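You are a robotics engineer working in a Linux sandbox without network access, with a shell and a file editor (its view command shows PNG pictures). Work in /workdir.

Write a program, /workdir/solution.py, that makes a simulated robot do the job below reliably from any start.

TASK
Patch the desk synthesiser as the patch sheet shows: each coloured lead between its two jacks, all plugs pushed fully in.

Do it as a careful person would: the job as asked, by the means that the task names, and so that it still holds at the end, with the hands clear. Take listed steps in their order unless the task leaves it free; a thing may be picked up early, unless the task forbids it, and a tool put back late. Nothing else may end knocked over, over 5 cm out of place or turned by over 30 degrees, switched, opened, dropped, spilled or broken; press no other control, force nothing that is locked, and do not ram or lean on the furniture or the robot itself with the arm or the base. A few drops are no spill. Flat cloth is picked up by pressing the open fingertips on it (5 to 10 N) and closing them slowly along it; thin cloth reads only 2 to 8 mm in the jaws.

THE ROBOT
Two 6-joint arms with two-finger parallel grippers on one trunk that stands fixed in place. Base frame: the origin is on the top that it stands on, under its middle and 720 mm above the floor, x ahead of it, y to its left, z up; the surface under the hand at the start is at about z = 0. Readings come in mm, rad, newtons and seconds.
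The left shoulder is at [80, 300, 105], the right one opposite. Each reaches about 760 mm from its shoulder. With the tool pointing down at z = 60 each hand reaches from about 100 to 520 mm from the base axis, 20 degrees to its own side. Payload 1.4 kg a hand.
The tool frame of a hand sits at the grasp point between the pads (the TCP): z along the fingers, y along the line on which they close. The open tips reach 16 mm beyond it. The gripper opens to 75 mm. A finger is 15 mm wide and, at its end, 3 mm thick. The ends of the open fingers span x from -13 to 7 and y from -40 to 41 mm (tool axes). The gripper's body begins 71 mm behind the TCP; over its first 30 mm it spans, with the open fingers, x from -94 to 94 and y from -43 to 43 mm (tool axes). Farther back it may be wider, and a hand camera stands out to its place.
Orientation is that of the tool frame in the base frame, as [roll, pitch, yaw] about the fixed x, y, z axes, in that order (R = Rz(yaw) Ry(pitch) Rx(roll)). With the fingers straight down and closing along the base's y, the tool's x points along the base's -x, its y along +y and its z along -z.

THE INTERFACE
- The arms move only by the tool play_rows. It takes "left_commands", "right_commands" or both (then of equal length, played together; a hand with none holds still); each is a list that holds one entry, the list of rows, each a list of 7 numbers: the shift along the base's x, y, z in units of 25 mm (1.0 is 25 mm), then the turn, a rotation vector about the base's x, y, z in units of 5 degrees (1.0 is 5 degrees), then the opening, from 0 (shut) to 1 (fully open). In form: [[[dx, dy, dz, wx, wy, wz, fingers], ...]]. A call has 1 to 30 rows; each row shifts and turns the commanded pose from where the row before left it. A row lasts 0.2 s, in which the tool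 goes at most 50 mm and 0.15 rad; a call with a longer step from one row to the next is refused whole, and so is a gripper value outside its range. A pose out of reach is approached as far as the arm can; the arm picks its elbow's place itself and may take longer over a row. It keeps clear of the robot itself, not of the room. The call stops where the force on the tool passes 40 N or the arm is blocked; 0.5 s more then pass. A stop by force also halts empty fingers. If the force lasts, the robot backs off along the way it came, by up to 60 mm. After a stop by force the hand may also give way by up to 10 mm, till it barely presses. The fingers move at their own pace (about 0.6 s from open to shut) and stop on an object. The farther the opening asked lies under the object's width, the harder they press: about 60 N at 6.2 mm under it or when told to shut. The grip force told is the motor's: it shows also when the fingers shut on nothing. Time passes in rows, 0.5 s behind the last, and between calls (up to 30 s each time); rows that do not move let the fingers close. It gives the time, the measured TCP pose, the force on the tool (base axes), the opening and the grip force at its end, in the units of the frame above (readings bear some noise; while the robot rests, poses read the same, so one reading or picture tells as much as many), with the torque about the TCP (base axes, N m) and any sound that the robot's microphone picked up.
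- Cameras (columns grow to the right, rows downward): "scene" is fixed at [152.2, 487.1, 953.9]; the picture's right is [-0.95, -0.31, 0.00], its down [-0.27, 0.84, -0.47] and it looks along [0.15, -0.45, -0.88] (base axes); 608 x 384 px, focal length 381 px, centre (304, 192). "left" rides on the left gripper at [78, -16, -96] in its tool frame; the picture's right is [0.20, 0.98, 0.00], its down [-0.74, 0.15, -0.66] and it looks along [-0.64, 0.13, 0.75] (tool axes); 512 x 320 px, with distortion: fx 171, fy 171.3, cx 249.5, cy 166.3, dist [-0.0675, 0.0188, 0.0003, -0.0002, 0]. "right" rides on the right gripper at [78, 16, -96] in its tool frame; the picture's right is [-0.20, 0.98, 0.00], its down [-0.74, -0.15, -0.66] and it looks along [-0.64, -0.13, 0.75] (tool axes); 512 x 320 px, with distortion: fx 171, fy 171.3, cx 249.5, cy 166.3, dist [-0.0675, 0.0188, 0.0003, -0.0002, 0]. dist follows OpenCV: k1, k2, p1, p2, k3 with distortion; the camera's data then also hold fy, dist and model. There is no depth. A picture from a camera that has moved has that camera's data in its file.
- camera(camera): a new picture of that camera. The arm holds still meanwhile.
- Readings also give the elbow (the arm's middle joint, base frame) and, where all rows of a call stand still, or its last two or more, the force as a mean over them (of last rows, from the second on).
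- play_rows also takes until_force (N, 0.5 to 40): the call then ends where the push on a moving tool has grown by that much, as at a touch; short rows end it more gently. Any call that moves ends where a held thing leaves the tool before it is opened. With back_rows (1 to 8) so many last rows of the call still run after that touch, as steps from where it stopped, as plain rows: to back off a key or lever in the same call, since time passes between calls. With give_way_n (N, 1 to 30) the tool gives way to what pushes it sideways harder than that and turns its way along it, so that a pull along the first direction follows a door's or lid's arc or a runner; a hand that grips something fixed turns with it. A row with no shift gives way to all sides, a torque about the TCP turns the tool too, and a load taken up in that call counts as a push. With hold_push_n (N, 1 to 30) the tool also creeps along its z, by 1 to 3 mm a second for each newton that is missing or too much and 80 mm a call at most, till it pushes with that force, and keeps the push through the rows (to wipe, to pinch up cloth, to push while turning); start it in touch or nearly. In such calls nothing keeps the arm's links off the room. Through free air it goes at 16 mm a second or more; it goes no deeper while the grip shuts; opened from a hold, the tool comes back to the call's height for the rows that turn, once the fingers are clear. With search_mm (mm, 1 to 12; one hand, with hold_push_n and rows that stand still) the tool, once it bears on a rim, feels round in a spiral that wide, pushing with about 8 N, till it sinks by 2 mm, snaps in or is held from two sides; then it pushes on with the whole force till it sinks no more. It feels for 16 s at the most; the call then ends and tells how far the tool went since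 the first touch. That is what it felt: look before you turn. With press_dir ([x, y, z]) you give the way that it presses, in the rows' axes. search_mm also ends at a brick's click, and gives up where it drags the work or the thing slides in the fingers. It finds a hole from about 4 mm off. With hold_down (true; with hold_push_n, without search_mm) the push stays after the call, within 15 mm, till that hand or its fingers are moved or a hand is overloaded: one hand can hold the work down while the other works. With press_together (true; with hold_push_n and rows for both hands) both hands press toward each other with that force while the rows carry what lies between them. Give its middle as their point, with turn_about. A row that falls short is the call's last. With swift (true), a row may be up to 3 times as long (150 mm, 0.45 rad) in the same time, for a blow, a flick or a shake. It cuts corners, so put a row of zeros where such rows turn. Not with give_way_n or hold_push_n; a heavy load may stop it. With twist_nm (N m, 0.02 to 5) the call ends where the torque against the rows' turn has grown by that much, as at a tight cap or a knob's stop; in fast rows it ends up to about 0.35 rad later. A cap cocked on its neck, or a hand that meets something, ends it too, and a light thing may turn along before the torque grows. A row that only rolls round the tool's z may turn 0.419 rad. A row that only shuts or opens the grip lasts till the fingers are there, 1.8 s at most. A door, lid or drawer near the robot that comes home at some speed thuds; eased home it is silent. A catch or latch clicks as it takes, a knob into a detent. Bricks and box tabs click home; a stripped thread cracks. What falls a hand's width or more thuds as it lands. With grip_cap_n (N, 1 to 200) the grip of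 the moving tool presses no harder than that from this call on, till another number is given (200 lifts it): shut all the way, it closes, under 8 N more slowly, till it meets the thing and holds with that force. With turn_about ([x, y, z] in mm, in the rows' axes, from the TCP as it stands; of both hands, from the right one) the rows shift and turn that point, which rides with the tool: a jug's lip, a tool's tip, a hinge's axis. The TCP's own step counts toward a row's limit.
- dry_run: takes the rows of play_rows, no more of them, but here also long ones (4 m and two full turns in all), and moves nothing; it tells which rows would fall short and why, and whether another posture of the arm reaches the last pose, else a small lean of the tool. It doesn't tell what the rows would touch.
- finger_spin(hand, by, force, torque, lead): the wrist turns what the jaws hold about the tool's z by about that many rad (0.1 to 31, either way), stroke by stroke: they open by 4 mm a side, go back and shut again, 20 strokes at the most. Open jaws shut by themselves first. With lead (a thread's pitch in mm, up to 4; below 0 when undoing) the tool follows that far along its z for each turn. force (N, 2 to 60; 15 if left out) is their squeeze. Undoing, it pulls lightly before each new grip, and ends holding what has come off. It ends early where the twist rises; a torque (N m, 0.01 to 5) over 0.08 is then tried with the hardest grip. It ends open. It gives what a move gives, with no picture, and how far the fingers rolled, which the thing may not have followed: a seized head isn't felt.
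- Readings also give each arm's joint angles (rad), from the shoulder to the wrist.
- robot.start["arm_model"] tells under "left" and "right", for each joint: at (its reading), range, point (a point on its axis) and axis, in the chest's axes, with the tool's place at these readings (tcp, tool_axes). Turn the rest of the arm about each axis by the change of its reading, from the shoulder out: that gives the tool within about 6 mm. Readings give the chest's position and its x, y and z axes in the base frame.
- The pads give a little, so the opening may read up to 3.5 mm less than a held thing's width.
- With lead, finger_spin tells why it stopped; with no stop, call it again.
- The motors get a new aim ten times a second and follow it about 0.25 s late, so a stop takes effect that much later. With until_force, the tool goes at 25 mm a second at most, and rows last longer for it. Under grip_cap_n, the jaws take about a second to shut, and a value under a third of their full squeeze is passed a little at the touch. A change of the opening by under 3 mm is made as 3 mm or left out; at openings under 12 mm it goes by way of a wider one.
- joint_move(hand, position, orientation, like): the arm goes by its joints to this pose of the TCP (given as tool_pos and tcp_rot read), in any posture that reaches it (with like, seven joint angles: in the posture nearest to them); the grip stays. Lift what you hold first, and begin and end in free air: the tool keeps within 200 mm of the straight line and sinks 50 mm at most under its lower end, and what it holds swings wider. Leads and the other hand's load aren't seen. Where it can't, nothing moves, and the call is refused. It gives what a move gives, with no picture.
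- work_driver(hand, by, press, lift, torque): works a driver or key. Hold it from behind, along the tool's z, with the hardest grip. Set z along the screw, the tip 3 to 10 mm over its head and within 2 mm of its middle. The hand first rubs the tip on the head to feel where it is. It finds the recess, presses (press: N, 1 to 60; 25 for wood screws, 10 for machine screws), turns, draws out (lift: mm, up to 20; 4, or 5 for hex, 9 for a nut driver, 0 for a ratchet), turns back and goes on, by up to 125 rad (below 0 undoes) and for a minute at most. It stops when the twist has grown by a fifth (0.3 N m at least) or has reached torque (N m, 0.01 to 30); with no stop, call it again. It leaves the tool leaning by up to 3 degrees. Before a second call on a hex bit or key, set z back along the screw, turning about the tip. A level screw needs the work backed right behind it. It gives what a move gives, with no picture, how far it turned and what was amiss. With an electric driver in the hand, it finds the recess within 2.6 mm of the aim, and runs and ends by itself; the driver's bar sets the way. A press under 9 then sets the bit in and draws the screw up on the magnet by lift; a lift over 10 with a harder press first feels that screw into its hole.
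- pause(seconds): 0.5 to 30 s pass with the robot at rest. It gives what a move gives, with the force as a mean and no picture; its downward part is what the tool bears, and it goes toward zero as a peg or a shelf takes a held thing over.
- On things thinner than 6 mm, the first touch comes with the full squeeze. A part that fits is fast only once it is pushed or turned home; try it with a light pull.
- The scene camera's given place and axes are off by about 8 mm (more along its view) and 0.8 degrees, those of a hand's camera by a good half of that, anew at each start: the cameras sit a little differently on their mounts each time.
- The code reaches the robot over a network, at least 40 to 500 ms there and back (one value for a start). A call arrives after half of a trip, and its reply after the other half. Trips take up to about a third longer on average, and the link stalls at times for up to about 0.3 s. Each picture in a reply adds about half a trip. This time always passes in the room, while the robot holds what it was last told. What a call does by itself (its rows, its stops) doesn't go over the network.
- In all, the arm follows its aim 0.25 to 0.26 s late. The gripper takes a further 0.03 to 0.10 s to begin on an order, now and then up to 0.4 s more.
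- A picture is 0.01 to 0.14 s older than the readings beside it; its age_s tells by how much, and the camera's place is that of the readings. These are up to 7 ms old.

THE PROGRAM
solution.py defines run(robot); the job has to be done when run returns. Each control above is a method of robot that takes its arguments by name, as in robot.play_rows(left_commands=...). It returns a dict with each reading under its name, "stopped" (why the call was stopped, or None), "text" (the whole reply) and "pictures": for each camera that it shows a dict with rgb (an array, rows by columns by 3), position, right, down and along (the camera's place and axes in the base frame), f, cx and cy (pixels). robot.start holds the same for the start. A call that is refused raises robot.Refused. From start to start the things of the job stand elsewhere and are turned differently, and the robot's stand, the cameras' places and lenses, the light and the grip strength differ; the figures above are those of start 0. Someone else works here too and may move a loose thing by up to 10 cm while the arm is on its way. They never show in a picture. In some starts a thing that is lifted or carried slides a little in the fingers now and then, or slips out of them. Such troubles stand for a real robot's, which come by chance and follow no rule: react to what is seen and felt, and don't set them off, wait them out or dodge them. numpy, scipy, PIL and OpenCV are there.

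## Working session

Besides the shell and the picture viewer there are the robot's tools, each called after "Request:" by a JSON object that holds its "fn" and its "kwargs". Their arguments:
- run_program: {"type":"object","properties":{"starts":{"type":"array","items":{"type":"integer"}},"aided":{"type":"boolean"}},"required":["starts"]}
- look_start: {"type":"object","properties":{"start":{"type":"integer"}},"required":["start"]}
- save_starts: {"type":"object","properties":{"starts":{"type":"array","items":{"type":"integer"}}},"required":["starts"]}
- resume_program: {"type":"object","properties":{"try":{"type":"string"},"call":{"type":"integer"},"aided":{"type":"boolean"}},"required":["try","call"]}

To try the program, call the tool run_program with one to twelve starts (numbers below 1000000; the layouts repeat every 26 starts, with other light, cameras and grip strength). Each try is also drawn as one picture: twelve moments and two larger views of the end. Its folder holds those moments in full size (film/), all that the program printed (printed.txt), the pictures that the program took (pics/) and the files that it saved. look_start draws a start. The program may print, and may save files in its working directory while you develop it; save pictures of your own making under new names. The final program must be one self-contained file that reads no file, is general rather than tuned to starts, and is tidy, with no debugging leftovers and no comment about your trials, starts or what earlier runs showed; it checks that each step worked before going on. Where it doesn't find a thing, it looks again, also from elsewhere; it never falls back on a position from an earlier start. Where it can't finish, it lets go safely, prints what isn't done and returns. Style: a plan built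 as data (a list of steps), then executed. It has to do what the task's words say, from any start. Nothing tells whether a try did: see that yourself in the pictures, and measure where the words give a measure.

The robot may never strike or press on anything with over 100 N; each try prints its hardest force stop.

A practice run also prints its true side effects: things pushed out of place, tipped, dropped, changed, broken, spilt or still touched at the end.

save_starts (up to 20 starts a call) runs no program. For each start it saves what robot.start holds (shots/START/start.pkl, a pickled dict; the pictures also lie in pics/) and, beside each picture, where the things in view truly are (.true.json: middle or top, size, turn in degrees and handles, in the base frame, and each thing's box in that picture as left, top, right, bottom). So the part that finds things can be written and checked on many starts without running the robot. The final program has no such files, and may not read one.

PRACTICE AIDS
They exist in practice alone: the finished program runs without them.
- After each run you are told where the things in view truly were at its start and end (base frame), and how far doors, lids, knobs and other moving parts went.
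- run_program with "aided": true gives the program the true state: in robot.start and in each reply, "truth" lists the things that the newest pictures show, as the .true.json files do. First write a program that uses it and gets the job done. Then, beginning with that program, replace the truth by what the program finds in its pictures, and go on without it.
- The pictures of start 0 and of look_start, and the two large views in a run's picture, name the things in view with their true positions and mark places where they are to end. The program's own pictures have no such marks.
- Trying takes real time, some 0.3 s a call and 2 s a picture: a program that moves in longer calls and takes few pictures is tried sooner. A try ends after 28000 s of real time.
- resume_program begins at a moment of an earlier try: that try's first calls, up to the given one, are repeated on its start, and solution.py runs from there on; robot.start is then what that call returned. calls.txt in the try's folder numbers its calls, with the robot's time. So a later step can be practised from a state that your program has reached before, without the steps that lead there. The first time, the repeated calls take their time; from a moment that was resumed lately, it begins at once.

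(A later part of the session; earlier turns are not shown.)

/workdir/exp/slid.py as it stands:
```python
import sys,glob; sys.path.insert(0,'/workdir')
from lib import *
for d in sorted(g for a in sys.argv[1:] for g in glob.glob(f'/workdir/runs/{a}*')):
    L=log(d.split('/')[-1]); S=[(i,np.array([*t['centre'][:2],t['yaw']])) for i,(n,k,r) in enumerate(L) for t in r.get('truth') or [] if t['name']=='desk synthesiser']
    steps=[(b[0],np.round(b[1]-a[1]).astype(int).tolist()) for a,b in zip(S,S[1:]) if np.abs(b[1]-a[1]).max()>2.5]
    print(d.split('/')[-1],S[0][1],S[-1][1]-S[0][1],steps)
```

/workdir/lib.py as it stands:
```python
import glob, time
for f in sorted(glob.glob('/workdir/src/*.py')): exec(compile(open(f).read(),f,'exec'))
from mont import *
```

Request:
{"fn": "run_program", "kwargs": {"starts": [59,85,63,64,65,66,67,68,69,70,71,73], "aided": true}}

```text
start 59: the program ran to its end; ended at 840 s after 415 calls; force stops 0; side effects: none; picture: runs/023_start59/film.png
truly, at the start (base frame, mm): red patch lead middle [206.0, 460.0, 3.0]; red plug middle [329.0, 475.0, 6.0], turned -92.0 degrees; red plug middle [328.0, 435.0, 6.0], turned -92.0 degrees; yellow patch lead middle [322.0, -218.0, 3.0]; yellow plug middle [428.0, -154.0, 6.0], turned -68.0 degrees; yellow plug middle [443.0, -191.0, 6.0], turned -68.0 degrees; blue patch lead middle [319.0, 357.0, 3.0]; blue plug middle [429.0, 416.0, 6.0], turned -71.0 degrees; blue plug middle [442.0, 378.0, 6.0], turned -71.0 degrees; green patch lead middle [345.0, -326.0, 3.0]; green plug middle [448.0, -257.0, 6.0], turned -65.0 degrees; green plug middle [464.0, -293.0, 6.0], turned -65.0 degrees; orange patch lead middle [376.0, -403.0, 3.0]; orange plug middle [488.0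, -348.0, 6.0], turned -73.0 degrees; orange plug middle [499.0, -386.0, 6.0], turned -73.0 degrees; desk synthesiser middle [351.0, 106.0, 36.0], turned -87.0 degrees
truly, at the end (base frame, mm): red patch lead middle [154.0, 181.0, 16.0]; red plug middle [273.0, 148.0, 30.0], turned -86.0 degrees; red plug middle [268.0, 212.0, 30.0], turned -86.0 degrees; yellow patch lead middle [185.0, 126.0, 14.0]; yellow plug middle [282.0, 21.0, 30.0], turned -86.0 degrees; yellow plug middle [266.0, 244.0, 30.0], turned -85.0 degrees; blue patch lead middle [156.0, 150.0, 22.0]; blue plug middle [270.0, 180.0, 30.0], turned -85.0 degrees; blue plug middle [275.0, 117.0, 30.0], turned 94.0 degrees; green patch lead middle [170.0, -6.0, 14.0]; green plug middle [287.0, -43.0, 30.0], turned -86.0 degrees; green plug middle [280.0, 53.0, 30.0], turned -86.0 degrees; orange patch lead middle [171.0, -58.0, 15.0]; orange plug middle [289.0, -75.0, 30.0], turned -86.0 degrees; orange plug middle [284.0, -11.0, 30.0], turned -86.0 degrees; ball grille middle [263.0, -760.0, 143.0], turned -90.0 degrees
red lead into SEQUENCER PITCH: no hand reaches SEQUENCER PITCH
red lead into SEQUENCER PITCH: no hand reaches SEQUENCER PITCH
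red lead into SEQUENCER PITCH: no hand reaches SEQUENCER PITCH
red lead into SEQUENCER PITCH: no hand reaches SEQUENCER PITCH
red lead into SEQUENCER PITCH: no hand reaches SEQUENCER PITCH
red lead into SEQUENCER PITCH: no hand reaches SEQUENCER PITCH
red lead into SEQUENCER PITCH: no hand reaches SEQUENCER PITCH
red lead into SEQUENCER PITCH: no hand reaches SEQUENCER PITCH
red lead into SEQUENCER PITCH: no hand reaches SEQUENCER PITCH
Not done: red lead into SEQUENCER PITCH
calls 416 real 1360 s cpu 75

start 85: the program ran to its end; ended at 923 s after 420 calls; force stops 0; side effects: none; picture: runs/023_start85/film.png
truly, at the start (base frame, mm): red patch lead middle [206.0, 460.0, 3.0]; red plug middle [329.0, 475.0, 6.0], turned -92.0 degrees; red plug middle [328.0, 435.0, 6.0], turned -92.0 degrees; yellow patch lead middle [322.0, -218.0, 3.0]; yellow plug middle [428.0, -154.0, 6.0], turned -68.0 degrees; yellow plug middle [443.0, -191.0, 6.0], turned -68.0 degrees; blue patch lead middle [319.0, 357.0, 3.0]; blue plug middle [429.0, 416.0, 6.0], turned -71.0 degrees; blue plug middle [442.0, 378.0, 6.0], turned -71.0 degrees; green patch lead middle [345.0, -326.0, 3.0]; green plug middle [448.0, -257.0, 6.0], turned -65.0 degrees; green plug middle [464.0, -293.0, 6.0], turned -65.0 degrees; orange patch lead middle [376.0, -403.0, 3.0]; orange plug middle [488.0, -348.0, 6.0], turned -73.0 degrees; orange plug middle [499.0, -386.0, 6.0], turned -73.0 degrees; desk synthesiser middle [351.0, 106.0, 36.0], turned -87.0 degrees
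truly, at the end (base frame, mm): red patch lead middle [152.0, 188.0, 16.0]; red plug middle [270.0, 149.0, 30.0], turned -86.0 degrees; red plug middle [266.0, 213.0, 30.0], turned -87.0 degrees; yellow patch lead middle [182.0, 128.0, 14.0]; yellow plug middle [278.0, 22.0, 30.0], turned -87.0 degrees; yellow plug middle [264.0, 245.0, 30.0], turned -86.0 degrees; blue patch lead middle [154.0, 158.0, 22.0]; blue plug middle [268.0, 181.0, 30.0], turned -86.0 degrees; blue plug middle [272.0, 118.0, 30.0], turned 93.0 degrees; green patch lead middle [166.0, -5.0, 15.0]; green plug middle [282.0, -42.0, 30.0], turned -87.0 degrees; green plug middle [276.0, 54.0, 30.0], turned -86.0 degrees; orange patch lead middle [166.0, -55.0, 15.0]; orange plug middle [283.0, -74.0, 30.0], turned -87.0 degrees; orange plug middle [280.0, -10.0, 30.0], turned -86.0 degrees; ball grille middle [263.0, -760.0, 143.0], turned -90.0 degrees
red lead into SEQUENCER PITCH: no hand reaches SEQUENCER PITCH
red lead into SEQUENCER PITCH: no hand reaches SEQUENCER PITCH
red lead into SEQUENCER PITCH: no hand reaches SEQUENCER PITCH
red lead into SEQUENCER PITCH: no hand reaches SEQUENCER PITCH
red lead into SEQUENCER PITCH: no hand reaches SEQUENCER PITCH
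red lead into SEQUENCER PITCH: no hand reaches SEQUENCER PITCH
red lead into SEQUENCER PITCH: no hand reaches SEQUENCER PITCH
red lead into SEQUENCER PITCH: no hand reaches SEQUENCER PITCH
red lead into SEQUENCER PITCH: no hand reaches SEQUENCER PITCH
Not done: red lead into SEQUENCER PITCH
calls 421 real 1524 s cpu 73

start 63: the program ran to its end; ended at 667 s after 315 calls; force stops 0; side effects: none; picture: runs/023_start63/film.png
truly, at the start (base frame, mm): red patch lead middle [260.0, 299.0, 3.0]; red plug middle [379.0, 334.0, 6.0], turned -83.0 degrees; red plug middle [384.0, 294.0, 6.0], turned -83.0 degrees; yellow patch lead middle [239.0, -314.0, 3.0]; yellow plug middle [362.0, -301.0, 6.0], turned -93.0 degrees; yellow plug middle [360.0, -341.0, 6.0], turned -93.0 degrees; blue patch lead middle [314.0, 218.0, 3.0]; blue plug middle [433.0, 252.0, 6.0], turned -84.0 degrees; blue plug middle [438.0, 212.0, 6.0], turned -84.0 degrees; green patch lead middle [411.0, -376.0, 3.0]; green plug middle [531.0, -345.0, 6.0], turned -85.0 degrees; green plug middle [534.0, -385.0, 6.0], turned -85.0 degrees; orange patch lead middle [375.0, -537.0, 3.0]; orange plug middle [489.0, -489.0, 6.0], turned -76.0 degrees; orange plug middle [498.0, -528.0, 6.0], turned -76.0 degrees; diffuser block middle [400.0, 473.0, 53.0], turned -90.0 degrees
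truly, at the end (base frame, mm): red patch lead middle [225.0, 112.0, 14.0]; red plug middle [342.0, 77.0, 30.0], turned -90.0 degrees; red plug middle [341.0, 140.0, 30.0], turned -89.0 degrees; yellow patch lead middle [253.0, -4.0, 14.0]; yellow plug middle [343.0, -115.0, 30.0], turned -90.0 degrees; yellow plug middle [341.0, 108.0, 30.0], turned -89.0 degrees; blue patch lead middle [226.0, 10.0, 17.0]; blue plug middle [342.0, 44.0, 30.0], turned -89.0 degrees; blue plug middle [343.0, -19.0, 30.0], turned -90.0 degrees; green patch lead middle [230.0, -136.0, 14.0]; green plug middle [344.0, -179.0, 30.0], turned -90.0 degrees; green plug middle [343.0, -84.0, 30.0], turned -89.0 degrees; orange patch lead middle [228.0, -186.0, 15.0]; orange plug middle [344.0, -211.0, 30.0], turned -90.0 degrees; orange plug middle [344.0, -147.0, 30.0], turned -90.0 degrees; diffuser block middle [324.0, 549.0, 40.0], turned -87.0 degrees
The synthesiser is patched.
calls 316 real 1204 s cpu 63

start 64: the program ran to its end; ended at 684 s after 332 calls; force stops 0; side effects: none; picture: runs/023_start64/film.png
truly, at the start (base frame, mm): red patch lead middle [433.0, 398.0, 3.0]; red plug middle [542.0, 456.0, 6.0], turned -71.0 degrees; red plug middle [555.0, 419.0, 6.0], turned -71.0 degrees; yellow patch lead middle [383.0, -314.0, 3.0]; yellow plug middle [489.0, -250.0, 6.0], turned -68.0 degrees; yellow plug middle [504.0, -287.0, 6.0], turned -68.0 degrees; blue patch lead middle [185.0, 195.0, 3.0]; blue plug middle [289.0, 262.0, 6.0], turned -66.0 degrees; blue plug middle [305.0, 225.0, 6.0], turned -66.0 degrees; green patch lead middle [394.0, -386.0, 3.0]; green plug middle [506.0, -333.0, 6.0], turned -74.0 degrees; green plug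 middle [517.0, -371.0, 6.0], turned -74.0 degrees; orange patch lead middle [262.0, -388.0, 3.0]; orange plug middle [385.0, -397.0, 6.0], turned -105.0 degrees; orange plug middle [375.0, -437.0, 6.0], turned -103.0 degrees; desk synthesiser middle [422.0, 48.0, 36.0], turned -89.0 degrees
truly, at the end (base frame, mm): red patch lead middle [224.0, 193.0, 15.0]; red plug middle [341.0, 158.0, 30.0], turned -89.0 degrees; red plug middle [340.0, 222.0, 30.0], turned -89.0 degrees; yellow patch lead middle [253.0, 76.0, 16.0]; yellow plug middle [345.0, -34.0, 30.0], turned -89.0 degrees; yellow plug middle [341.0, 190.0, 30.0], turned -88.0 degrees; blue patch lead middle [227.0, 96.0, 12.0]; blue plug middle [343.0, 62.0, 30.0], turned -89.0 degrees; blue plug middle [342.0, 126.0, 30.0], turned -89.0 degrees; green patch lead middle [236.0, -67.0, 13.0]; green plug middle [347.0, -98.0, 30.0], turned -89.0 degrees; green plug middle [345.0, -2.0, 30.0], turned -88.0 degrees; orange patch lead middle [226.0, -106.0, 15.0]; orange plug middle [346.0, -66.0, 30.0], turned -89.0 degrees; orange plug middle [347.0, -130.0, 30.0], turned -89.0 degrees; diffuser block middle [324.0, 573.0, 28.0], turned -94.0 degrees
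The synthesiser is patched.
calls 333 real 1187 s cpu 78

start 65: the program ran to its end; ended at 628 s after 316 calls; force stops 0; side effects: none; picture: runs/023_start65/film.png
truly, at the start (base frame, mm): red patch lead middle [358.0, 406.0, 3.0]; red plug middle [476.0, 368.0, 6.0], turned -117.0 degrees; red plug middle [458.0, 332.0, 6.0], turned -117.0 degrees; yellow patch lead middle [255.0, -247.0, 3.0]; yellow plug middle [378.0, -257.0, 6.0], turned -104.0 degrees; yellow plug middle [369.0, -295.0, 6.0], turned -104.0 degrees; blue patch lead middle [201.0, 272.0, 3.0]; blue plug middle [324.0, 287.0, 6.0], turned -93.0 degrees; blue plug middle [323.0, 247.0, 6.0], turned -93.0 degrees; green patch lead middle [321.0, -360.0, 3.0]; green plug middle [444.0, -341.0, 6.0], turned -90.0 degrees; green plug middle [444.0, -381.0, 6.0], turned -90.0 degrees; orange patch lead middle [173.0, -474.0, 3.0]; orange plug middle [295.0, -456.0, 6.0], turned -91.0 degrees; orange plug middle [295.0, -496.0, 6.0], turned -91.0 degrees; diffuser block middle [350.0, 523.0, 53.0], turned -90.0 degrees
truly, at the end (base frame, mm): red patch lead middle [156.0, 147.0, 16.0]; red plug middle [272.0, 110.0, 30.0], turned -90.0 degrees; red plug middle [273.0, 174.0, 30.0], turned -90.0 degrees; yellow patch lead middle [185.0, 31.0, 19.0]; yellow plug middle [273.0, 142.0, 30.0], turned 91.0 degrees; yellow plug middle [272.0, -82.0, 30.0], turned -91.0 degrees; blue patch lead middle [156.0, 50.0, 14.0]; blue plug middle [272.0, 14.0, 30.0], turned -90.0 degrees; blue plug middle [272.0, 78.0, 30.0], turned -90.0 degrees; green patch lead middle [158.0, -101.0, 16.0]; green plug middle [272.0, -146.0, 30.0], turned -90.0 degrees; green plug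 middle [272.0, -50.0, 30.0], turned -90.0 degrees; orange patch lead middle [156.0, -150.0, 15.0]; orange plug middle [271.0, -178.0, 30.0], turned -90.0 degrees; orange plug middle [272.0, -114.0, 30.0], turned -90.0 degrees; diffuser block middle [274.0, 599.0, 40.0], turned -87.0 degrees
The synthesiser is patched.
calls 317 real 1074 s cpu 63

start 66: the program ran to its end; ended at 818 s after 355 calls; force stops 0; side effects: none; picture: runs/023_start66/film.png
truly, at the start (base frame, mm): red patch lead middle [226.0, 364.0, 3.0]; red plug middle [337.0, 420.0, 6.0], turned -73.0 degrees; red plug middle [349.0, 382.0, 6.0], turned -73.0 degrees; yellow patch lead middle [324.0, -273.0, 3.0]; yellow plug middle [445.0, -247.0, 6.0], turned -87.0 degrees; yellow plug middle [447.0, -287.0, 6.0], turned -90.0 degrees; blue patch lead middle [239.0, 228.0, 3.0]; blue plug middle [340.0, 300.0, 6.0], turned -64.0 degrees; blue plug middle [358.0, 264.0, 6.0], turned -64.0 degrees; green patch lead middle [360.0, -309.0, 4.0]; green plug middle [476.0, -355.0, 6.0], turned -118.0 degrees; green plug middle [455.0, -389.0, 6.0], turned -124.0 degrees; orange patch lead middle [287.0, -514.0, 3.0]; orange plug middle [400.0, -464.0, 6.0], turned -75.0 degrees; orange plug middle [410.0, -503.0, 6.0], turned -75.0 degrees; diffuser block middle [350.0, 523.0, 53.0], turned -90.0 degrees
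truly, at the end (base frame, mm): red patch lead middle [195.0, 159.0, 17.0]; red plug middle [314.0, 186.0, 30.0], turned -93.0 degrees; red plug middle [310.0, 123.0, 30.0], turned -94.0 degrees; yellow patch lead middle [250.0, 16.0, 24.0]; yellow plug middle [299.0, -69.0, 30.0], turned -94.0 degrees; yellow plug middle [311.0, 154.0, 30.0], turned -93.0 degrees; blue patch lead middle [190.0, 65.0, 16.0]; blue plug middle [308.0, 91.0, 30.0], turned -93.0 degrees; blue plug middle [304.0, 27.0, 30.0], turned -94.0 degrees; green patch lead middle [217.0, -46.0, 16.0]; green plug middle [301.0, -37.0, 30.0], turned -93.0 degrees; green plug middle [295.0, -133.0, 30.0], turned -94.0 degrees; orange patch lead middle [179.0, -131.0, 14.0]; orange plug middle [293.0, -165.0, 30.0], turned -93.0 degrees; orange plug middle [297.0, -101.0, 30.0], turned -94.0 degrees; diffuser block middle [274.0, 599.0, 40.0], turned -87.0 degrees
The synthesiser is patched.
calls 356 real 1330 s cpu 77

start 67: the program ran to its end; ended at 595 s after 311 calls; force stops 0; side effects: none; picture: runs/023_start67/film.png
truly, at the start (base frame, mm): red patch lead middle [342.0, 446.0, 3.0]; red plug middle [460.0, 406.0, 6.0], turned -119.0 degrees; red plug middle [440.0, 371.0, 6.0], turned -119.0 degrees; yellow patch lead middle [200.0, -278.0, 3.0]; yellow plug middle [321.0, -252.0, 6.0], turned -87.0 degrees; yellow plug middle [323.0, -292.0, 6.0], turned -87.0 degrees; blue patch lead middle [315.0, 253.0, 3.0]; blue plug middle [426.0, 308.0, 6.0], turned -73.0 degrees; blue plug middle [438.0, 270.0, 6.0], turned -73.0 degrees; green patch lead middle [329.0, -387.0, 3.0]; green plug middle [446.0, -345.0, 6.0], turned -80.0 degrees; green plug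 middle [453.0, -385.0, 6.0], turned -80.0 degrees; orange patch lead middle [366.0, -500.0, 3.0]; orange plug middle [476.0, -441.0, 6.0], turned -71.0 degrees; orange plug middle [489.0, -479.0, 6.0], turned -71.0 degrees; diffuser block middle [350.0, 523.0, 53.0], turned -90.0 degrees
truly, at the end (base frame, mm): red patch lead middle [154.0, 115.0, 14.0]; red plug middle [274.0, 92.0, 30.0], turned -82.0 degrees; red plug middle [266.0, 155.0, 30.0], turned -82.0 degrees; yellow patch lead middle [206.0, 2.0, 16.0]; yellow plug middle [270.0, 123.0, 30.0], turned -82.0 degrees; yellow plug middle [301.0, -98.0, 30.0], turned -83.0 degrees; blue patch lead middle [167.0, 17.0, 15.0]; blue plug middle [288.0, -3.0, 30.0], turned -82.0 degrees; blue plug middle [279.0, 60.0, 30.0], turned -82.0 degrees; green patch lead middle [192.0, -133.0, 15.0]; green plug middle [310.0, -162.0, 30.0], turned -82.0 degrees; green plug middle [297.0, -67.0, 30.0], turned -82.0 degrees; orange patch lead middle [195.0, -182.0, 15.0]; orange plug middle [314.0, -193.0, 30.0], turned -82.0 degrees; orange plug middle [305.0, -130.0, 30.0], turned -82.0 degrees; diffuser block middle [274.0, 599.0, 40.0], turned -87.0 degrees
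The synthesiser is patched.
calls 312 real 1063 s cpu 70

start 68: the program ran to its end; ended at 611 s after 327 calls; force stops 0; side effects: none; picture: runs/023_start68/film.png
truly, at the start (base frame, mm): red patch lead middle [207.0, 321.0, 3.0]; red plug middle [320.0, 372.0, 6.0], turned -75.0 degrees; red plug middle [330.0, 334.0, 6.0], turned -75.0 degrees; yellow patch lead middle [208.0, -265.0, 3.0]; yellow plug middle [332.0, -273.0, 6.0], turned -102.0 degrees; yellow plug middle [322.0, -312.0, 6.0], turned -103.0 degrees; blue patch lead middle [299.0, 263.0, 3.0]; blue plug middle [421.0, 287.0, 6.0], turned -88.0 degrees; blue plug middle [422.0, 247.0, 6.0], turned -88.0 degrees; green patch lead middle [344.0, -285.0, 3.0]; green plug middle [462.0, -324.0, 6.0], turned -117.0 degrees; green plug middle [444.0, -359.0, 6.0], turned -117.0 degrees; orange patch lead middle [300.0, -410.0, 3.0]; orange plug middle [419.0, -446.0, 6.0], turned -116.0 degrees; orange plug middle [401.0, -482.0, 6.0], turned -116.0 degrees; diffuser block middle [400.0, 523.0, 53.0], turned -90.0 degrees
truly, at the end (base frame, mm): red patch lead middle [204.0, 136.0, 13.0]; red plug middle [320.0, 99.0, 30.0], turned -90.0 degrees; red plug middle [319.0, 163.0, 30.0], turned -89.0 degrees; yellow patch lead middle [225.0, -10.0, 27.0]; yellow plug middle [321.0, -93.0, 30.0], turned -89.0 degrees; yellow plug middle [319.0, 130.0, 30.0], turned -89.0 degrees; blue patch lead middle [203.0, 39.0, 14.0]; blue plug middle [320.0, 3.0, 30.0], turned -90.0 degrees; blue plug middle [320.0, 67.0, 30.0], turned -89.0 degrees; green patch lead middle [236.0, -124.0, 18.0]; green plug middle [322.0, -157.0, 30.0], turned -90.0 degrees; green plug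 middle [321.0, -61.0, 30.0], turned -89.0 degrees; orange patch lead middle [207.0, -145.0, 15.0]; orange plug middle [322.0, -189.0, 30.0], turned -90.0 degrees; orange plug middle [321.0, -125.0, 30.0], turned -89.0 degrees; diffuser block middle [324.0, 523.0, 28.0], turned -94.0 degrees
The synthesiser is patched.
calls 328 real 1169 s cpu 63

start 69: the program ran to its end; ended at 607 s after 334 calls; force stops 1, the hardest at 40 N; side effects: none; picture: runs/023_start69/film.png
truly, at the start (base frame, mm): red patch lead middle [413.0, 390.0, 3.0]; red plug middle [537.0, 397.0, 6.0], turned -96.0 degrees; red plug middle [533.0, 357.0, 6.0], turned -96.0 degrees; yellow patch lead middle [376.0, -317.0, 3.0]; yellow plug middle [489.0, -292.0, 6.0], turned -72.0 degrees; yellow plug middle [502.0, -330.0, 6.0], turned -72.0 degrees; blue patch lead middle [260.0, 340.0, 3.0]; blue plug middle [370.0, 284.0, 6.0], turned -126.0 degrees; blue plug middle [347.0, 252.0, 6.0], turned -126.0 degrees; green patch lead middle [212.0, -331.0, 3.0]; green plug middle [335.0, -342.0, 6.0], turned -104.0 degrees; green plug middle [326.0, -381.0, 6.0], turned -104.0 degrees; orange patch lead middle [374.0, -477.0, 3.0]; orange plug middle [468.0, -396.0, 6.0], turned -59.0 degrees; orange plug middle [489.0, -430.0, 6.0], turned -59.0 degrees; diffuser block middle [400.0, 523.0, 53.0], turned -90.0 degrees
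truly, at the end (base frame, mm): red patch lead middle [215.0, 124.0, 14.0]; red plug middle [335.0, 96.0, 30.0], turned -85.0 degrees; red plug middle [329.0, 160.0, 30.0], turned -84.0 degrees; yellow patch lead middle [245.0, -11.0, 18.0]; yellow plug middle [353.0, -95.0, 30.0], turned -84.0 degrees; yellow plug middle [332.0, 128.0, 30.0], turned -84.0 degrees; blue patch lead middle [225.0, 23.0, 14.0]; blue plug middle [344.0, 1.0, 30.0], turned -85.0 degrees; blue plug middle [339.0, 64.0, 30.0], turned -85.0 degrees; green patch lead middle [255.0, -87.0, 15.0]; green plug middle [350.0, -63.0, 30.0], turned -84.0 degrees; green plug middle [359.0, -158.0, 30.0], turned -85.0 degrees; orange patch lead middle [244.0, -176.0, 14.0]; orange plug middle [362.0, -190.0, 30.0], turned -85.0 degrees; orange plug middle [356.0, -127.0, 30.0], turned -85.0 degrees; diffuser block middle [324.0, 523.0, 28.0], turned -94.0 degrees
blue lead into FILTER IN: the left arm was stopped: stopped in row 1 (left hand): the force on the tool passed its limit at 40 N (the readings are from after the stop); the commanded pose is now the measured one
The synthesiser is patched.
calls 335 real 1134 s cpu 64

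start 70: the program ran to its end; ended at 666 s after 336 calls; force stops 0; side effects: none; picture: runs/023_start70/film.png
truly, at the start (base frame, mm): red patch lead middle [237.0, 341.0, 3.0]; red plug middle [355.0, 303.0, 6.0], turned -117.0 degrees; red plug middle [337.0, 267.0, 6.0], turned -117.0 degrees; yellow patch lead middle [307.0, -356.0, 3.0]; blue patch lead middle [352.0, 254.0, 3.0]; blue plug middle [470.0, 287.0, 6.0], turned -117.0 degrees; blue plug middle [453.0, 251.0, 6.0], turned -117.0 degrees; green patch lead middle [397.0, -444.0, 3.0]; green plug middle [517.0, -414.0, 6.0], turned -66.0 degrees; orange patch lead middle [220.0, -479.0, 3.0]; orange plug middle [341.0, -504.0, 6.0], turned -111.0 degrees; orange plug middle [327.0, -541.0, 6.0], turned -111.0 degrees; diffuser block middle [400.0, 473.0, 53.0], turned -90.0 degrees; diffuser block middle [324.0, 473.0, 28.0], turned -94.0 degrees; diffuser block middle [248.0, 473.0, 15.0], turned -89.0 degrees; diffuser block middle [400.0, 549.0, 53.0], turned -91.0 degrees
truly, at the end (base frame, mm): red patch lead middle [224.0, 101.0, 16.0]; red plug middle [342.0, 119.0, 30.0], turned -95.0 degrees; red plug middle [336.0, 55.0, 30.0], turned -95.0 degrees; yellow patch lead middle [239.0, -17.0, 14.0]; yellow plug middle [319.0, -136.0, 30.0], turned -96.0 degrees; yellow plug middle [339.0, 87.0, 30.0], turned -94.0 degrees; blue patch lead middle [219.0, 8.0, 15.0]; blue plug middle [328.0, -40.0, 30.0], turned -95.0 degrees; blue plug middle [333.0, 23.0, 30.0], turned -95.0 degrees; green patch lead middle [205.0, -145.0, 14.0]; green plug middle [314.0, -200.0, 30.0], turned -95.0 degrees; green plug middle [322.0, -104.0, 30.0], turned -95.0 degrees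; orange patch lead middle [198.0, -193.0, 16.0]; orange plug middle [317.0, -168.0, 30.0], turned -95.0 degrees; orange plug middle [312.0, -232.0, 30.0], turned -95.0 degrees; diffuser block middle [248.0, 473.0, 15.0], turned -89.0 degrees
The synthesiser is patched.
calls 337 real 1154 s cpu 65

start 71: the program ran to its end; ended at 1880 s after 876 calls; force stops 0; side effects: none; picture: runs/023_start71/film.png
truly, at the start (base frame, mm): red patch lead middle [207.0, 344.0, 3.0]; red plug middle [323.0, 389.0, 6.0], turned -78.0 degrees; red plug middle [331.0, 349.0, 6.0], turned -78.0 degrees; yellow patch lead middle [353.0, -310.0, 3.0]; yellow plug middle [455.0, -240.0, 6.0], turned -65.0 degrees; yellow plug middle [472.0, -276.0, 6.0], turned -65.0 degrees; blue patch lead middle [285.0, 302.0, 3.0]; blue plug middle [411.0, 312.0, 6.0], turned -109.0 degrees; blue plug middle [398.0, 274.0, 6.0], turned -109.0 degrees; green patch lead middle [392.0, -408.0, 3.0]; green plug middle [504.0, -354.0, 6.0], turned -73.0 degrees; green plug middle [515.0, -392.0, 6.0], turned -73.0 degrees; orange patch lead middle [318.0, -446.0, 4.0]; orange plug middle [433.0, -402.0, 6.0], turned -79.0 degrees; orange plug middle [442.0, -441.0, 6.0], turned -78.0 degrees; diffuser block middle [400.0, 523.0, 53.0], turned -90.0 degrees
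truly, at the end (base frame, mm): red patch lead middle [248.0, 171.0, 15.0]; red plug middle [362.0, 128.0, 30.0], turned -93.0 degrees; red plug middle [366.0, 192.0, 30.0], turned -93.0 degrees; yellow patch lead middle [268.0, 53.0, 17.0]; yellow plug middle [352.0, -63.0, 30.0], turned -94.0 degrees; yellow plug middle [364.0, 160.0, 30.0], turned -93.0 degrees; blue patch lead middle [243.0, 74.0, 14.0]; blue plug middle [358.0, 32.0, 30.0], turned -93.0 degrees; blue plug middle [361.0, 96.0, 30.0], turned -93.0 degrees; green patch lead middle [292.0, -148.0, 27.0]; green plug middle [349.0, -127.0, 30.0], turned -94.0 degrees; green plug middle [354.0, -32.0, 30.0], turned -92.0 degrees; orange patch lead middle [279.0, -195.0, 17.0]; orange plug middle [324.0, -116.0, 11.0], turned -47.0 degrees; orange plug middle [347.0, -96.0, 30.0], turned -92.0 degrees; diffuser block middle [248.0, 675.0, 28.0], turned -85.0 degrees
orange lead into AMPLIFIER LEVEL: the right arm fell short of [ 236. -234.   25.]
orange lead into AMPLIFIER LEVEL: the left arm fell short of [321. 605.  71.]
orange lead into AMPLIFIER LEVEL: the left arm fell short of [321. 605.  71.]
orange lead into AMPLIFIER LEVEL: the left arm fell short of [319. 605.  74.]
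orange lead into AMPLIFIER LEVEL: the right arm fell short of [ 321. -158.  105.]
orange lead into AMPLIFIER LEVEL: the orange cord doesn't lie as thought
orange lead into AMPLIFIER LEVEL: the right arm fell short of [ 236. -267.   26.]
orange lead into AMPLIFIER LEVEL: the right arm fell short of [ 239. -288.   25.]
orange lead into AMPLIFIER LEVEL: the right arm fell short of [ 314. -324.   26.]
Not done: orange lead into AMPLIFIER LEVEL; orange lead into ENVELOPE OUT
calls 877 real 2336 s cpu 305

start 73: the program ran to its end; ended at 1548 s after 650 calls; force stops 0; side effects: none; picture: runs/023_start73/film.png
truly, at the start (base frame, mm): red patch lead middle [327.0, 270.0, 3.0]; red plug middle [416.0, 356.0, 6.0], turned -56.0 degrees; red plug middle [440.0, 323.0, 6.0], turned -56.0 degrees; yellow patch lead middle [256.0, -312.0, 3.0]; yellow plug middle [379.0, -306.0, 6.0], turned -97.0 degrees; yellow plug middle [375.0, -346.0, 6.0], turned -97.0 degrees; blue patch lead middle [291.0, 228.0, 3.0]; blue plug middle [409.0, 265.0, 6.0], turned -77.0 degrees; blue plug middle [416.0, 224.0, 6.0], turned -83.0 degrees; green patch lead middle [266.0, -411.0, 3.0]; green plug middle [388.0, -386.0, 6.0], turned -88.0 degrees; green plug middle [390.0, -426.0, 6.0], turned -88.0 degrees; orange patch lead middle [174.0, -528.0, 3.0]; orange plug middle [287.0, -476.0, 6.0], turned -74.0 degrees; orange plug middle [297.0, -514.0, 6.0], turned -74.0 degrees; diffuser block middle [350.0, 473.0, 53.0], turned -90.0 degrees
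truly, at the end (base frame, mm): red patch lead middle [225.0, -59.0, 15.0]; red plug middle [159.0, 49.0, 7.0], turned 5.0 degrees; red plug middle [285.0, 63.0, 14.0], turned 8.0 degrees; yellow patch lead middle [231.0, -32.0, 15.0]; yellow plug middle [305.0, 83.0, 30.0], turned -87.0 degrees; yellow plug middle [315.0, -140.0, 30.0], turned -88.0 degrees; blue patch lead middle [194.0, -16.0, 12.0]; blue plug middle [311.0, -45.0, 30.0], turned -88.0 degrees; blue plug middle [308.0, 19.0, 30.0], turned -88.0 degrees; green patch lead middle [202.0, -165.0, 15.0]; green plug middle [317.0, -204.0, 30.0], turned -88.0 degrees; green plug middle [312.0, -109.0, 30.0], turned -87.0 degrees; orange patch lead middle [201.0, -213.0, 15.0]; orange plug middle [319.0, -236.0, 30.0], turned -88.0 degrees; orange plug middle [316.0, -173.0, 30.0], turned -88.0 degrees; diffuser block middle [274.0, 549.0, 40.0], turned -87.0 degrees
orange lead into AMPLIFIER LEVEL: the right arm was stopped: stopped in row 25 (right hand): the arm was blocked; the commanded pose is now the measured one
red lead into SEQUENCER PITCH: the right hand can't reach [256. 199. 105.]
red lead into SEQUENCER PITCH: the right hand can't reach [256. 199. 105.]
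red lead into SEQUENCER PITCH: the right hand can't reach [256. 199. 105.]
red lead into OSCILLATOR PITCH: the right hand can't reach [256. 199. 105.]
red lead into OSCILLATOR PITCH: the right hand can't reach [256. 199. 105.]
red lead into OSCILLATOR PITCH: the right hand can't reach [256. 199. 105.]
red lead into SEQUENCER PITCH: the right hand can't reach [256. 199. 105.]
red lead into SEQUENCER PITCH: the right hand can't reach [256. 199. 105.]
red lead into SEQUENCER PITCH: the right hand can't reach [256. 199. 105.]
red lead into OSCILLATOR PITCH: the right hand can't reach [256. 199. 105.]
red lead into OSCILLATOR PITCH: the right hand can't reach [256. 199. 105.]
red lead into OSCILLATOR PITCH: the right hand can't reach [256. 199. 105.]
red lead into SEQUENCER PITCH: the right hand can't reach [256. 199. 105.]
red lead into SEQUENCER PITCH: the right hand can't reach [256. 199. 105.]
red lead into SEQUENCER PITCH: the right hand can't reach [256. 199. 105.]
red lead into OSCILLATOR PITCH: the right hand can't reach [256. 199. 105.]
red lead into OSCILLATOR PITCH: the red cord doesn't lie as thought
red lead into OSCILLATOR PITCH: the red cord doesn't lie as thought
Not done: red lead into SEQUENCER PITCH; red lead into OSCILLATOR PITCH
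calls 651 real 1942 s cpu 142
```

```bash
cd /workdir && python3 exp/brief.py 023 | cut -c1-400; python3 exp/slid.py 023
```

```text
== 023_start59
   67 y SEQUENCER GATE 69:takeR(368,-182,-25)c2.8>4 GRIP
   121 r SEQUENCER PITCH 121:takeL(323,442,-1)c2.7>4 142!no hand reaches SEQUENCER PITCH!
   142 r SEQUENCER PITCH 143!no hand reaches SEQUENCER PITCH!
   143 r SEQUENCER PITCH 144!no hand reaches SEQUENCER PITCH!
   190 b FILTER IN 192:takeL(391,354,16)c2.9>5 miss GRIP
   345 r SEQUENCER PITCH 352:takeL(262,398,35)c2.9>4 miss 382!no hand reaches SEQUENCER PITCH!
   382 r SEQUENCER PITCH 383!no hand reaches SEQUENCER PITCH!
   383 r SEQUENCER PITCH 384!no hand reaches SEQUENCER PITCH!
   395 r SEQUENCER PITCH 397!no hand reaches SEQUENCER PITCH!
   397 r SEQUENCER PITCH 398!no hand reaches SEQUENCER PITCH!
   398 r SEQUENCER PITCH 399!no hand reaches SEQUENCER PITCH!
   413 car the right hand 415!red lead into SEQUENCER PITCH!
   order yyrrrrbbggoorrrrrr
== 023_start63
   264 o ENVELOPE OUT 266:takeR(366,-448,-40)c-0.5>9 GRIP
   order yybbrrggoo
== 023_start64
   215 o AMPLIFIER LEVEL 215:takeR(391,-403,-16)c0.6>11 217:takeR(378,-441,-32)c-0.4>11
   order bbyyggoorr
== 023_start65
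   order bbyyggrroo
== 023_start66
   94 y ENVELOPE GATE 94:takeR(449,-241,3)c0.3>8 GRIP
   201 g AMPLIFIER IN 201:takeR(478,-349,-28)c-0.3>10 206:takeR(459,-385,-34)c-0.4>10 214:takeR(318,-290,-63)c0.2>10
   239 g FILTER OUT 243:DRAGR(285,-218,-57)>(240,-189,-53) 255:takeL(244,-204,-76)c0.3>7
   279 o AMPLIFIER LEVEL 279:takeR(403,-461,12)c-0.3>11 GRIP
   order bbyyrrggoo
== 023_start67
   order yybbggrroo
== 023_start68
   225 o ENVELOPE OUT 227:takeR(350,-436,-43)c-0.4>9 half GRIP
   263 y ENVELOPE GATE 263:takeR(337,-274,-12)c1.6>8 265:takeR(330,-257,-26)c0.2>8
   order bbrrggooyy
== 023_start69
   66 b FILTER IN 68:takeL(339,277,38)c0.2>5 75!the left arm was stopped: stopped in row 1 (left!
   237 o ENVELOPE OUT 239:takeR(424,-402,-27)c-0.4>9 GRIP
   order bbbggyyoorr
== 023_start70
   251 o AMPLIFIER LEVEL 251:takeR(318,-542,-21)c0.1>11 GRIP
   284 o ENVELOPE OUT 286:takeR(285,-430,-50)c-0.4>9 GRIP
   order yybbrrggoo
== 023_start71
   220 g FILTER OUT 222:takeR(479,-391,-23)c-0.4>7 half GRIP
   258 o ENVELOPE OUT 258:takeR(440,-403,10)c2.8>9 260:takeR(431,-431,-28)c-0.1>9
   282 o AMPLIFIER LEVEL 307:DRAGR(337,-119,-12)>(333,-173,31) 315!the right arm fell short of [ 236. -234.   25.]!
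   315 o AMPLIFIER LEVEL 349:takeL(320,604,-95)c5.4>None 351!the left arm fell short of [321. 605.  71.]!
   351 o AMPLIFIER LEVEL 351:takeL(320,604,-95)c7.8>None 353!the left arm fell short of [321. 605.  71.]!
   364 o AMPLIFIER LEVEL 375:takeL(320,604,-95)c9.9>None 377!the left arm fell short of [319. 605.  74.]!
   377 o AMPLIFIER LEVEL 426:takeR(282,-108,-179)c15.0>None 481:takeL(283,-108,-178)c19.2>None 524:DRAGL(342,-112,-5)>(300,-91,-9) 542:DRAGL(327,-62,8)>(252,-68,11) 559:takeR(261,-60,23)c5.6>11 569!the right arm fell short of [ 321. -158.  105.]!
   569 o AMPLIFIER LEVEL 621:takeR(215,-141,-166)c18.6>None 630:DRAGR(345,-101,31)>(301,-208,47) 632!the orange cord doesn't lie as thought!
   648 o AMPLIFIER LEVEL 652:DRAGR(345,-101,31)>(296,-204,50) 660!the right arm fell short of [ 236. -267.   26.]!
   660 o AMPLIFIER LEVEL 700:takeR(243,-111,10)c11.0>11 713:takeR(256,-121,4)c10.8>11 760:DRAGR(256,-122,4)>(298,-198,32) 814:DRAGR(256,-120,4)>(251,-205,21) 830:DRAGR(322,-117,42)>(305,-179,57) 838!the right arm fell short of [ 239. -288.   25.]!
   838 o AMPLIFIER LEVEL 848:DRAGR(326,-119,51)>(334,-220,77) 856!the right arm fell short of [ 314. -324.   26.]!
   874 car the right hand 876!orange lead into AMPLIFIER LEVEL; orange lead in!
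   order bbyyrrggoooooooooo
== 023_start73
   148 g AMPLIFIER IN 148:takeR(389,-388,2)c-0.4>10 miss half GRIP
   221 o AMPLIFIER LEVEL 221:takeR(287,-478,15)c-0.5>11 238!the right arm was stopped: stopped in row 25 (ri!
   242 o ENVELOPE OUT 244:takeR(297,-512,-57)c-0.5>9 GRIP
   278 r SEQUENCER PITCH 278:takeL(442,321,33)c-0.3>0 283:takeL(418,353,32)c-0.3>0 291:takeR(286,165,70)c1.7>0 HOIST 298!the right hand can't reach [256. 199. 105.]!
   298 r SEQUENCER PITCH 307:DRAGL(297,149,65)>(240,99,50) 322:takeR(244,103,44)c0.9>0 HOIST 329!the right hand can't reach [256. 199. 105.]!
   329 r SEQUENCER PITCH 337:takeR(243,100,50)c3.2>0 HOIST 346!the right hand can't reach [256. 199. 105.]!
   346 r OSCILLATOR PITCH 353:takeR(238,102,57)c5.3>2 HOIST 362!the right hand can't reach [256. 199. 105.]!
   362 r OSCILLATOR PITCH 370:takeR(233,98,59)c7.8>2 HOIST 379!the right hand can't reach [256. 199. 105.]!
   379 r OSCILLATOR PITCH 386:takeR(228,99,64)c4.8>2 HOIST 395!the right hand can't reach [256. 199. 105.]!
   412 r SEQUENCER PITCH 417:takeR(219,92,68)c5.4>0 HOIST 426!the right hand can't reach [256. 199. 105.]!
   426 r SEQUENCER PITCH 433:takeR(217,94,74)c5.3>0 HOIST 442!the right hand can't reach [256. 199. 105.]!
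   442 r SEQUENCER PITCH 450:takeR(211,87,77)c4.8>0 HOIST 459!the right hand can't reach [256. 199. 105.]!
   459 r OSCILLATOR PITCH 466:takeR(207,89,80)c7.7>2 HOIST 475!the right hand can't reach [256. 199. 105.]!
   475 r OSCILLATOR PITCH 482:takeR(203,88,84)c5.2>2 HOIST 491!the right hand can't reach [256. 199. 105.]!
   491 r OSCILLATOR PITCH 499:takeR(200,86,85)c7.2>2 HOIST 508!the right hand can't reach [256. 199. 105.]!
   524 r SEQUENCER PITCH 529:takeR(194,85,87)c6.8>0 HOIST 538!the right hand can't reach [256. 199. 105.]!
   538 r SEQUENCER PITCH 545:takeR(189,84,89)c7.7>0 HOIST 554!the right hand can't reach [256. 199. 105.]!
   554 r SEQUENCER PITCH 561:takeR(188,83,90)c7.3>0 HOIST 570!the right hand can't reach [256. 199. 105.]!
   570 r OSCILLATOR PITCH 584:DRAGL(185,82,90)>(186,27,90) 600:takeR(175,45,79)c2.6>2 HOIST 607!the right hand can't reach [256. 199. 105.]!
   607 r OSCILLATOR PITCH 617:DRAGR(290,59,110)>(259,-11,74) 621!the red cord doesn't lie as thought!
   621 r OSCILLATOR PITCH 628:DRAGR(290,59,110)>(259,-11,74) 632!the red cord doesn't lie as thought!
   648 car the right hand 650!red lead into SEQUENCER PITCH; red lead into OSC!
   order yybbggooorrrrrrrrrrrrrrrrrr
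== 023_start85
   69 y SEQUENCER GATE 71:takeR(361,-175,-25)c3.3>4 GRIP
   123 r SEQUENCER PITCH 123:takeL(324,443,-1)c2.6>4 half 146!no hand reaches SEQUENCER PITCH!
   146 r SEQUENCER PITCH 147!no hand reaches SEQUENCER PITCH!
   147 r SEQUENCER PITCH 148!no hand reaches SEQUENCER PITCH!
   194 b FILTER IN 196:takeL(389,353,18)c2.6>5 miss half GRIP
   360 r SEQUENCER PITCH 365:takeL(268,409,36)c2.7>4 387!no hand reaches SEQUENCER PITCH!
   387 r SEQUENCER PITCH 388!no hand reaches SEQUENCER PITCH!
   388 r SEQUENCER PITCH 389!no hand reaches SEQUENCER PITCH!
   400 r SEQUENCER PITCH 402!no hand reaches SEQUENCER PITCH!
   402 r SEQUENCER PITCH 403!no hand reaches SEQUENCER PITCH!
   403 r SEQUENCER PITCH 404!no hand reaches SEQUENCER PITCH!
   418 car the right hand 420!red lead into SEQUENCER PITCH!
   order yyrrrrbbggoorrrrrr
023_start59 [351. 106. -87.] [4. 0. 1.] []
023_start63 [421. -35. -89.] [1. 0. 0.] []
023_start64 [422.  48. -89.] [1. 0. 0.] []
023_start65 [350.  -2. -90.] [1. 0. 0.] []
023_start66 [379.   7. -94.] [ 3. -1.  1.] []
023_start67 [365.  -9. -82.] [3. 1. 0.] []
023_start68 [397. -12. -90.] [ 3. -1.  0.] []
023_start69 [419.  -9. -83.] [ 6.  1. -2.] [(211, [3, 0, -1])]
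023_start70 [403. -63. -96.] [2. 0. 1.] []
023_start71 [434.  12. -93.] [2. 0. 0.] []
023_start73 [386. -57. -88.] [4. 0. 0.] []
023_start85 [351. 106. -87.] [1. 0. 0.] []
```

```bash
cd /workdir && cat exp/multi.py exp/tr.py exp/oor.py
```

```text
import sys; sys.path.insert(0,'/workdir')
from lib import *
# multi.py zoom crop run:i,i run:i
f=float(sys.argv[1]); crop={'all':None,'mid':(136,60,376,260),'tip':(196,90,316,210),'wide':(76,60,436,320)}[sys.argv[2]]
ims=[]
for a in sys.argv[3:]:
    run,idx=a.split(':'); L=log(run)
    for i in map(int,idx.split(',')):
        while L[i][0]!='camera': i-=1
        n,k,r=L[i]
        im=np.ascontiguousarray(up(r['pictures'][k['camera']],f,crop)); im=(255*(im/255.)**0.7).astype(np.uint8)
        cv2.putText(im,'%s:%d'%(run.split('start')[-1],i),(4,14),0,0.5,(255,255,0),1); ims.append(im)
save('tmp/a.png',mont(ims,max(1,min(len(ims),1540//ims[0].shape[1]))))
import sys; sys.path.insert(0,'/workdir')
from lib import *
L=log(sys.argv[1]); cols=sys.argv[2].split(',')
for i in range(int(sys.argv[3]),int(sys.argv[4])+1):
    n,k,r=L[i]
    side=k.get('camera') or list(k)[0].split('_')[0]
    print(i,n[:3],r.get(side+'_wrist_force'),r.get('heard') or '',*[(t['name'][0],*t['centre'],t['yaw'],t.get('tilt')) for t in r.get('truth') or [] if ('plug' in t['name'] or 'synth' in t['name']) and t['name'].split()[0] in cols])
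import sys; sys.path.insert(0,'/workdir')
from lib import *
L=log(sys.argv[1])
for i in map(int,sys.argv[2:]):
    n,k,r=L[i]
    print(i,n,[ (kk,np.round(np.array(v)[0].sum(0),2),len(v[0])) for kk,v in k.items() if 'comm' in kk])
    print('   ',r['text'][:900].replace('\n',' | '))
```

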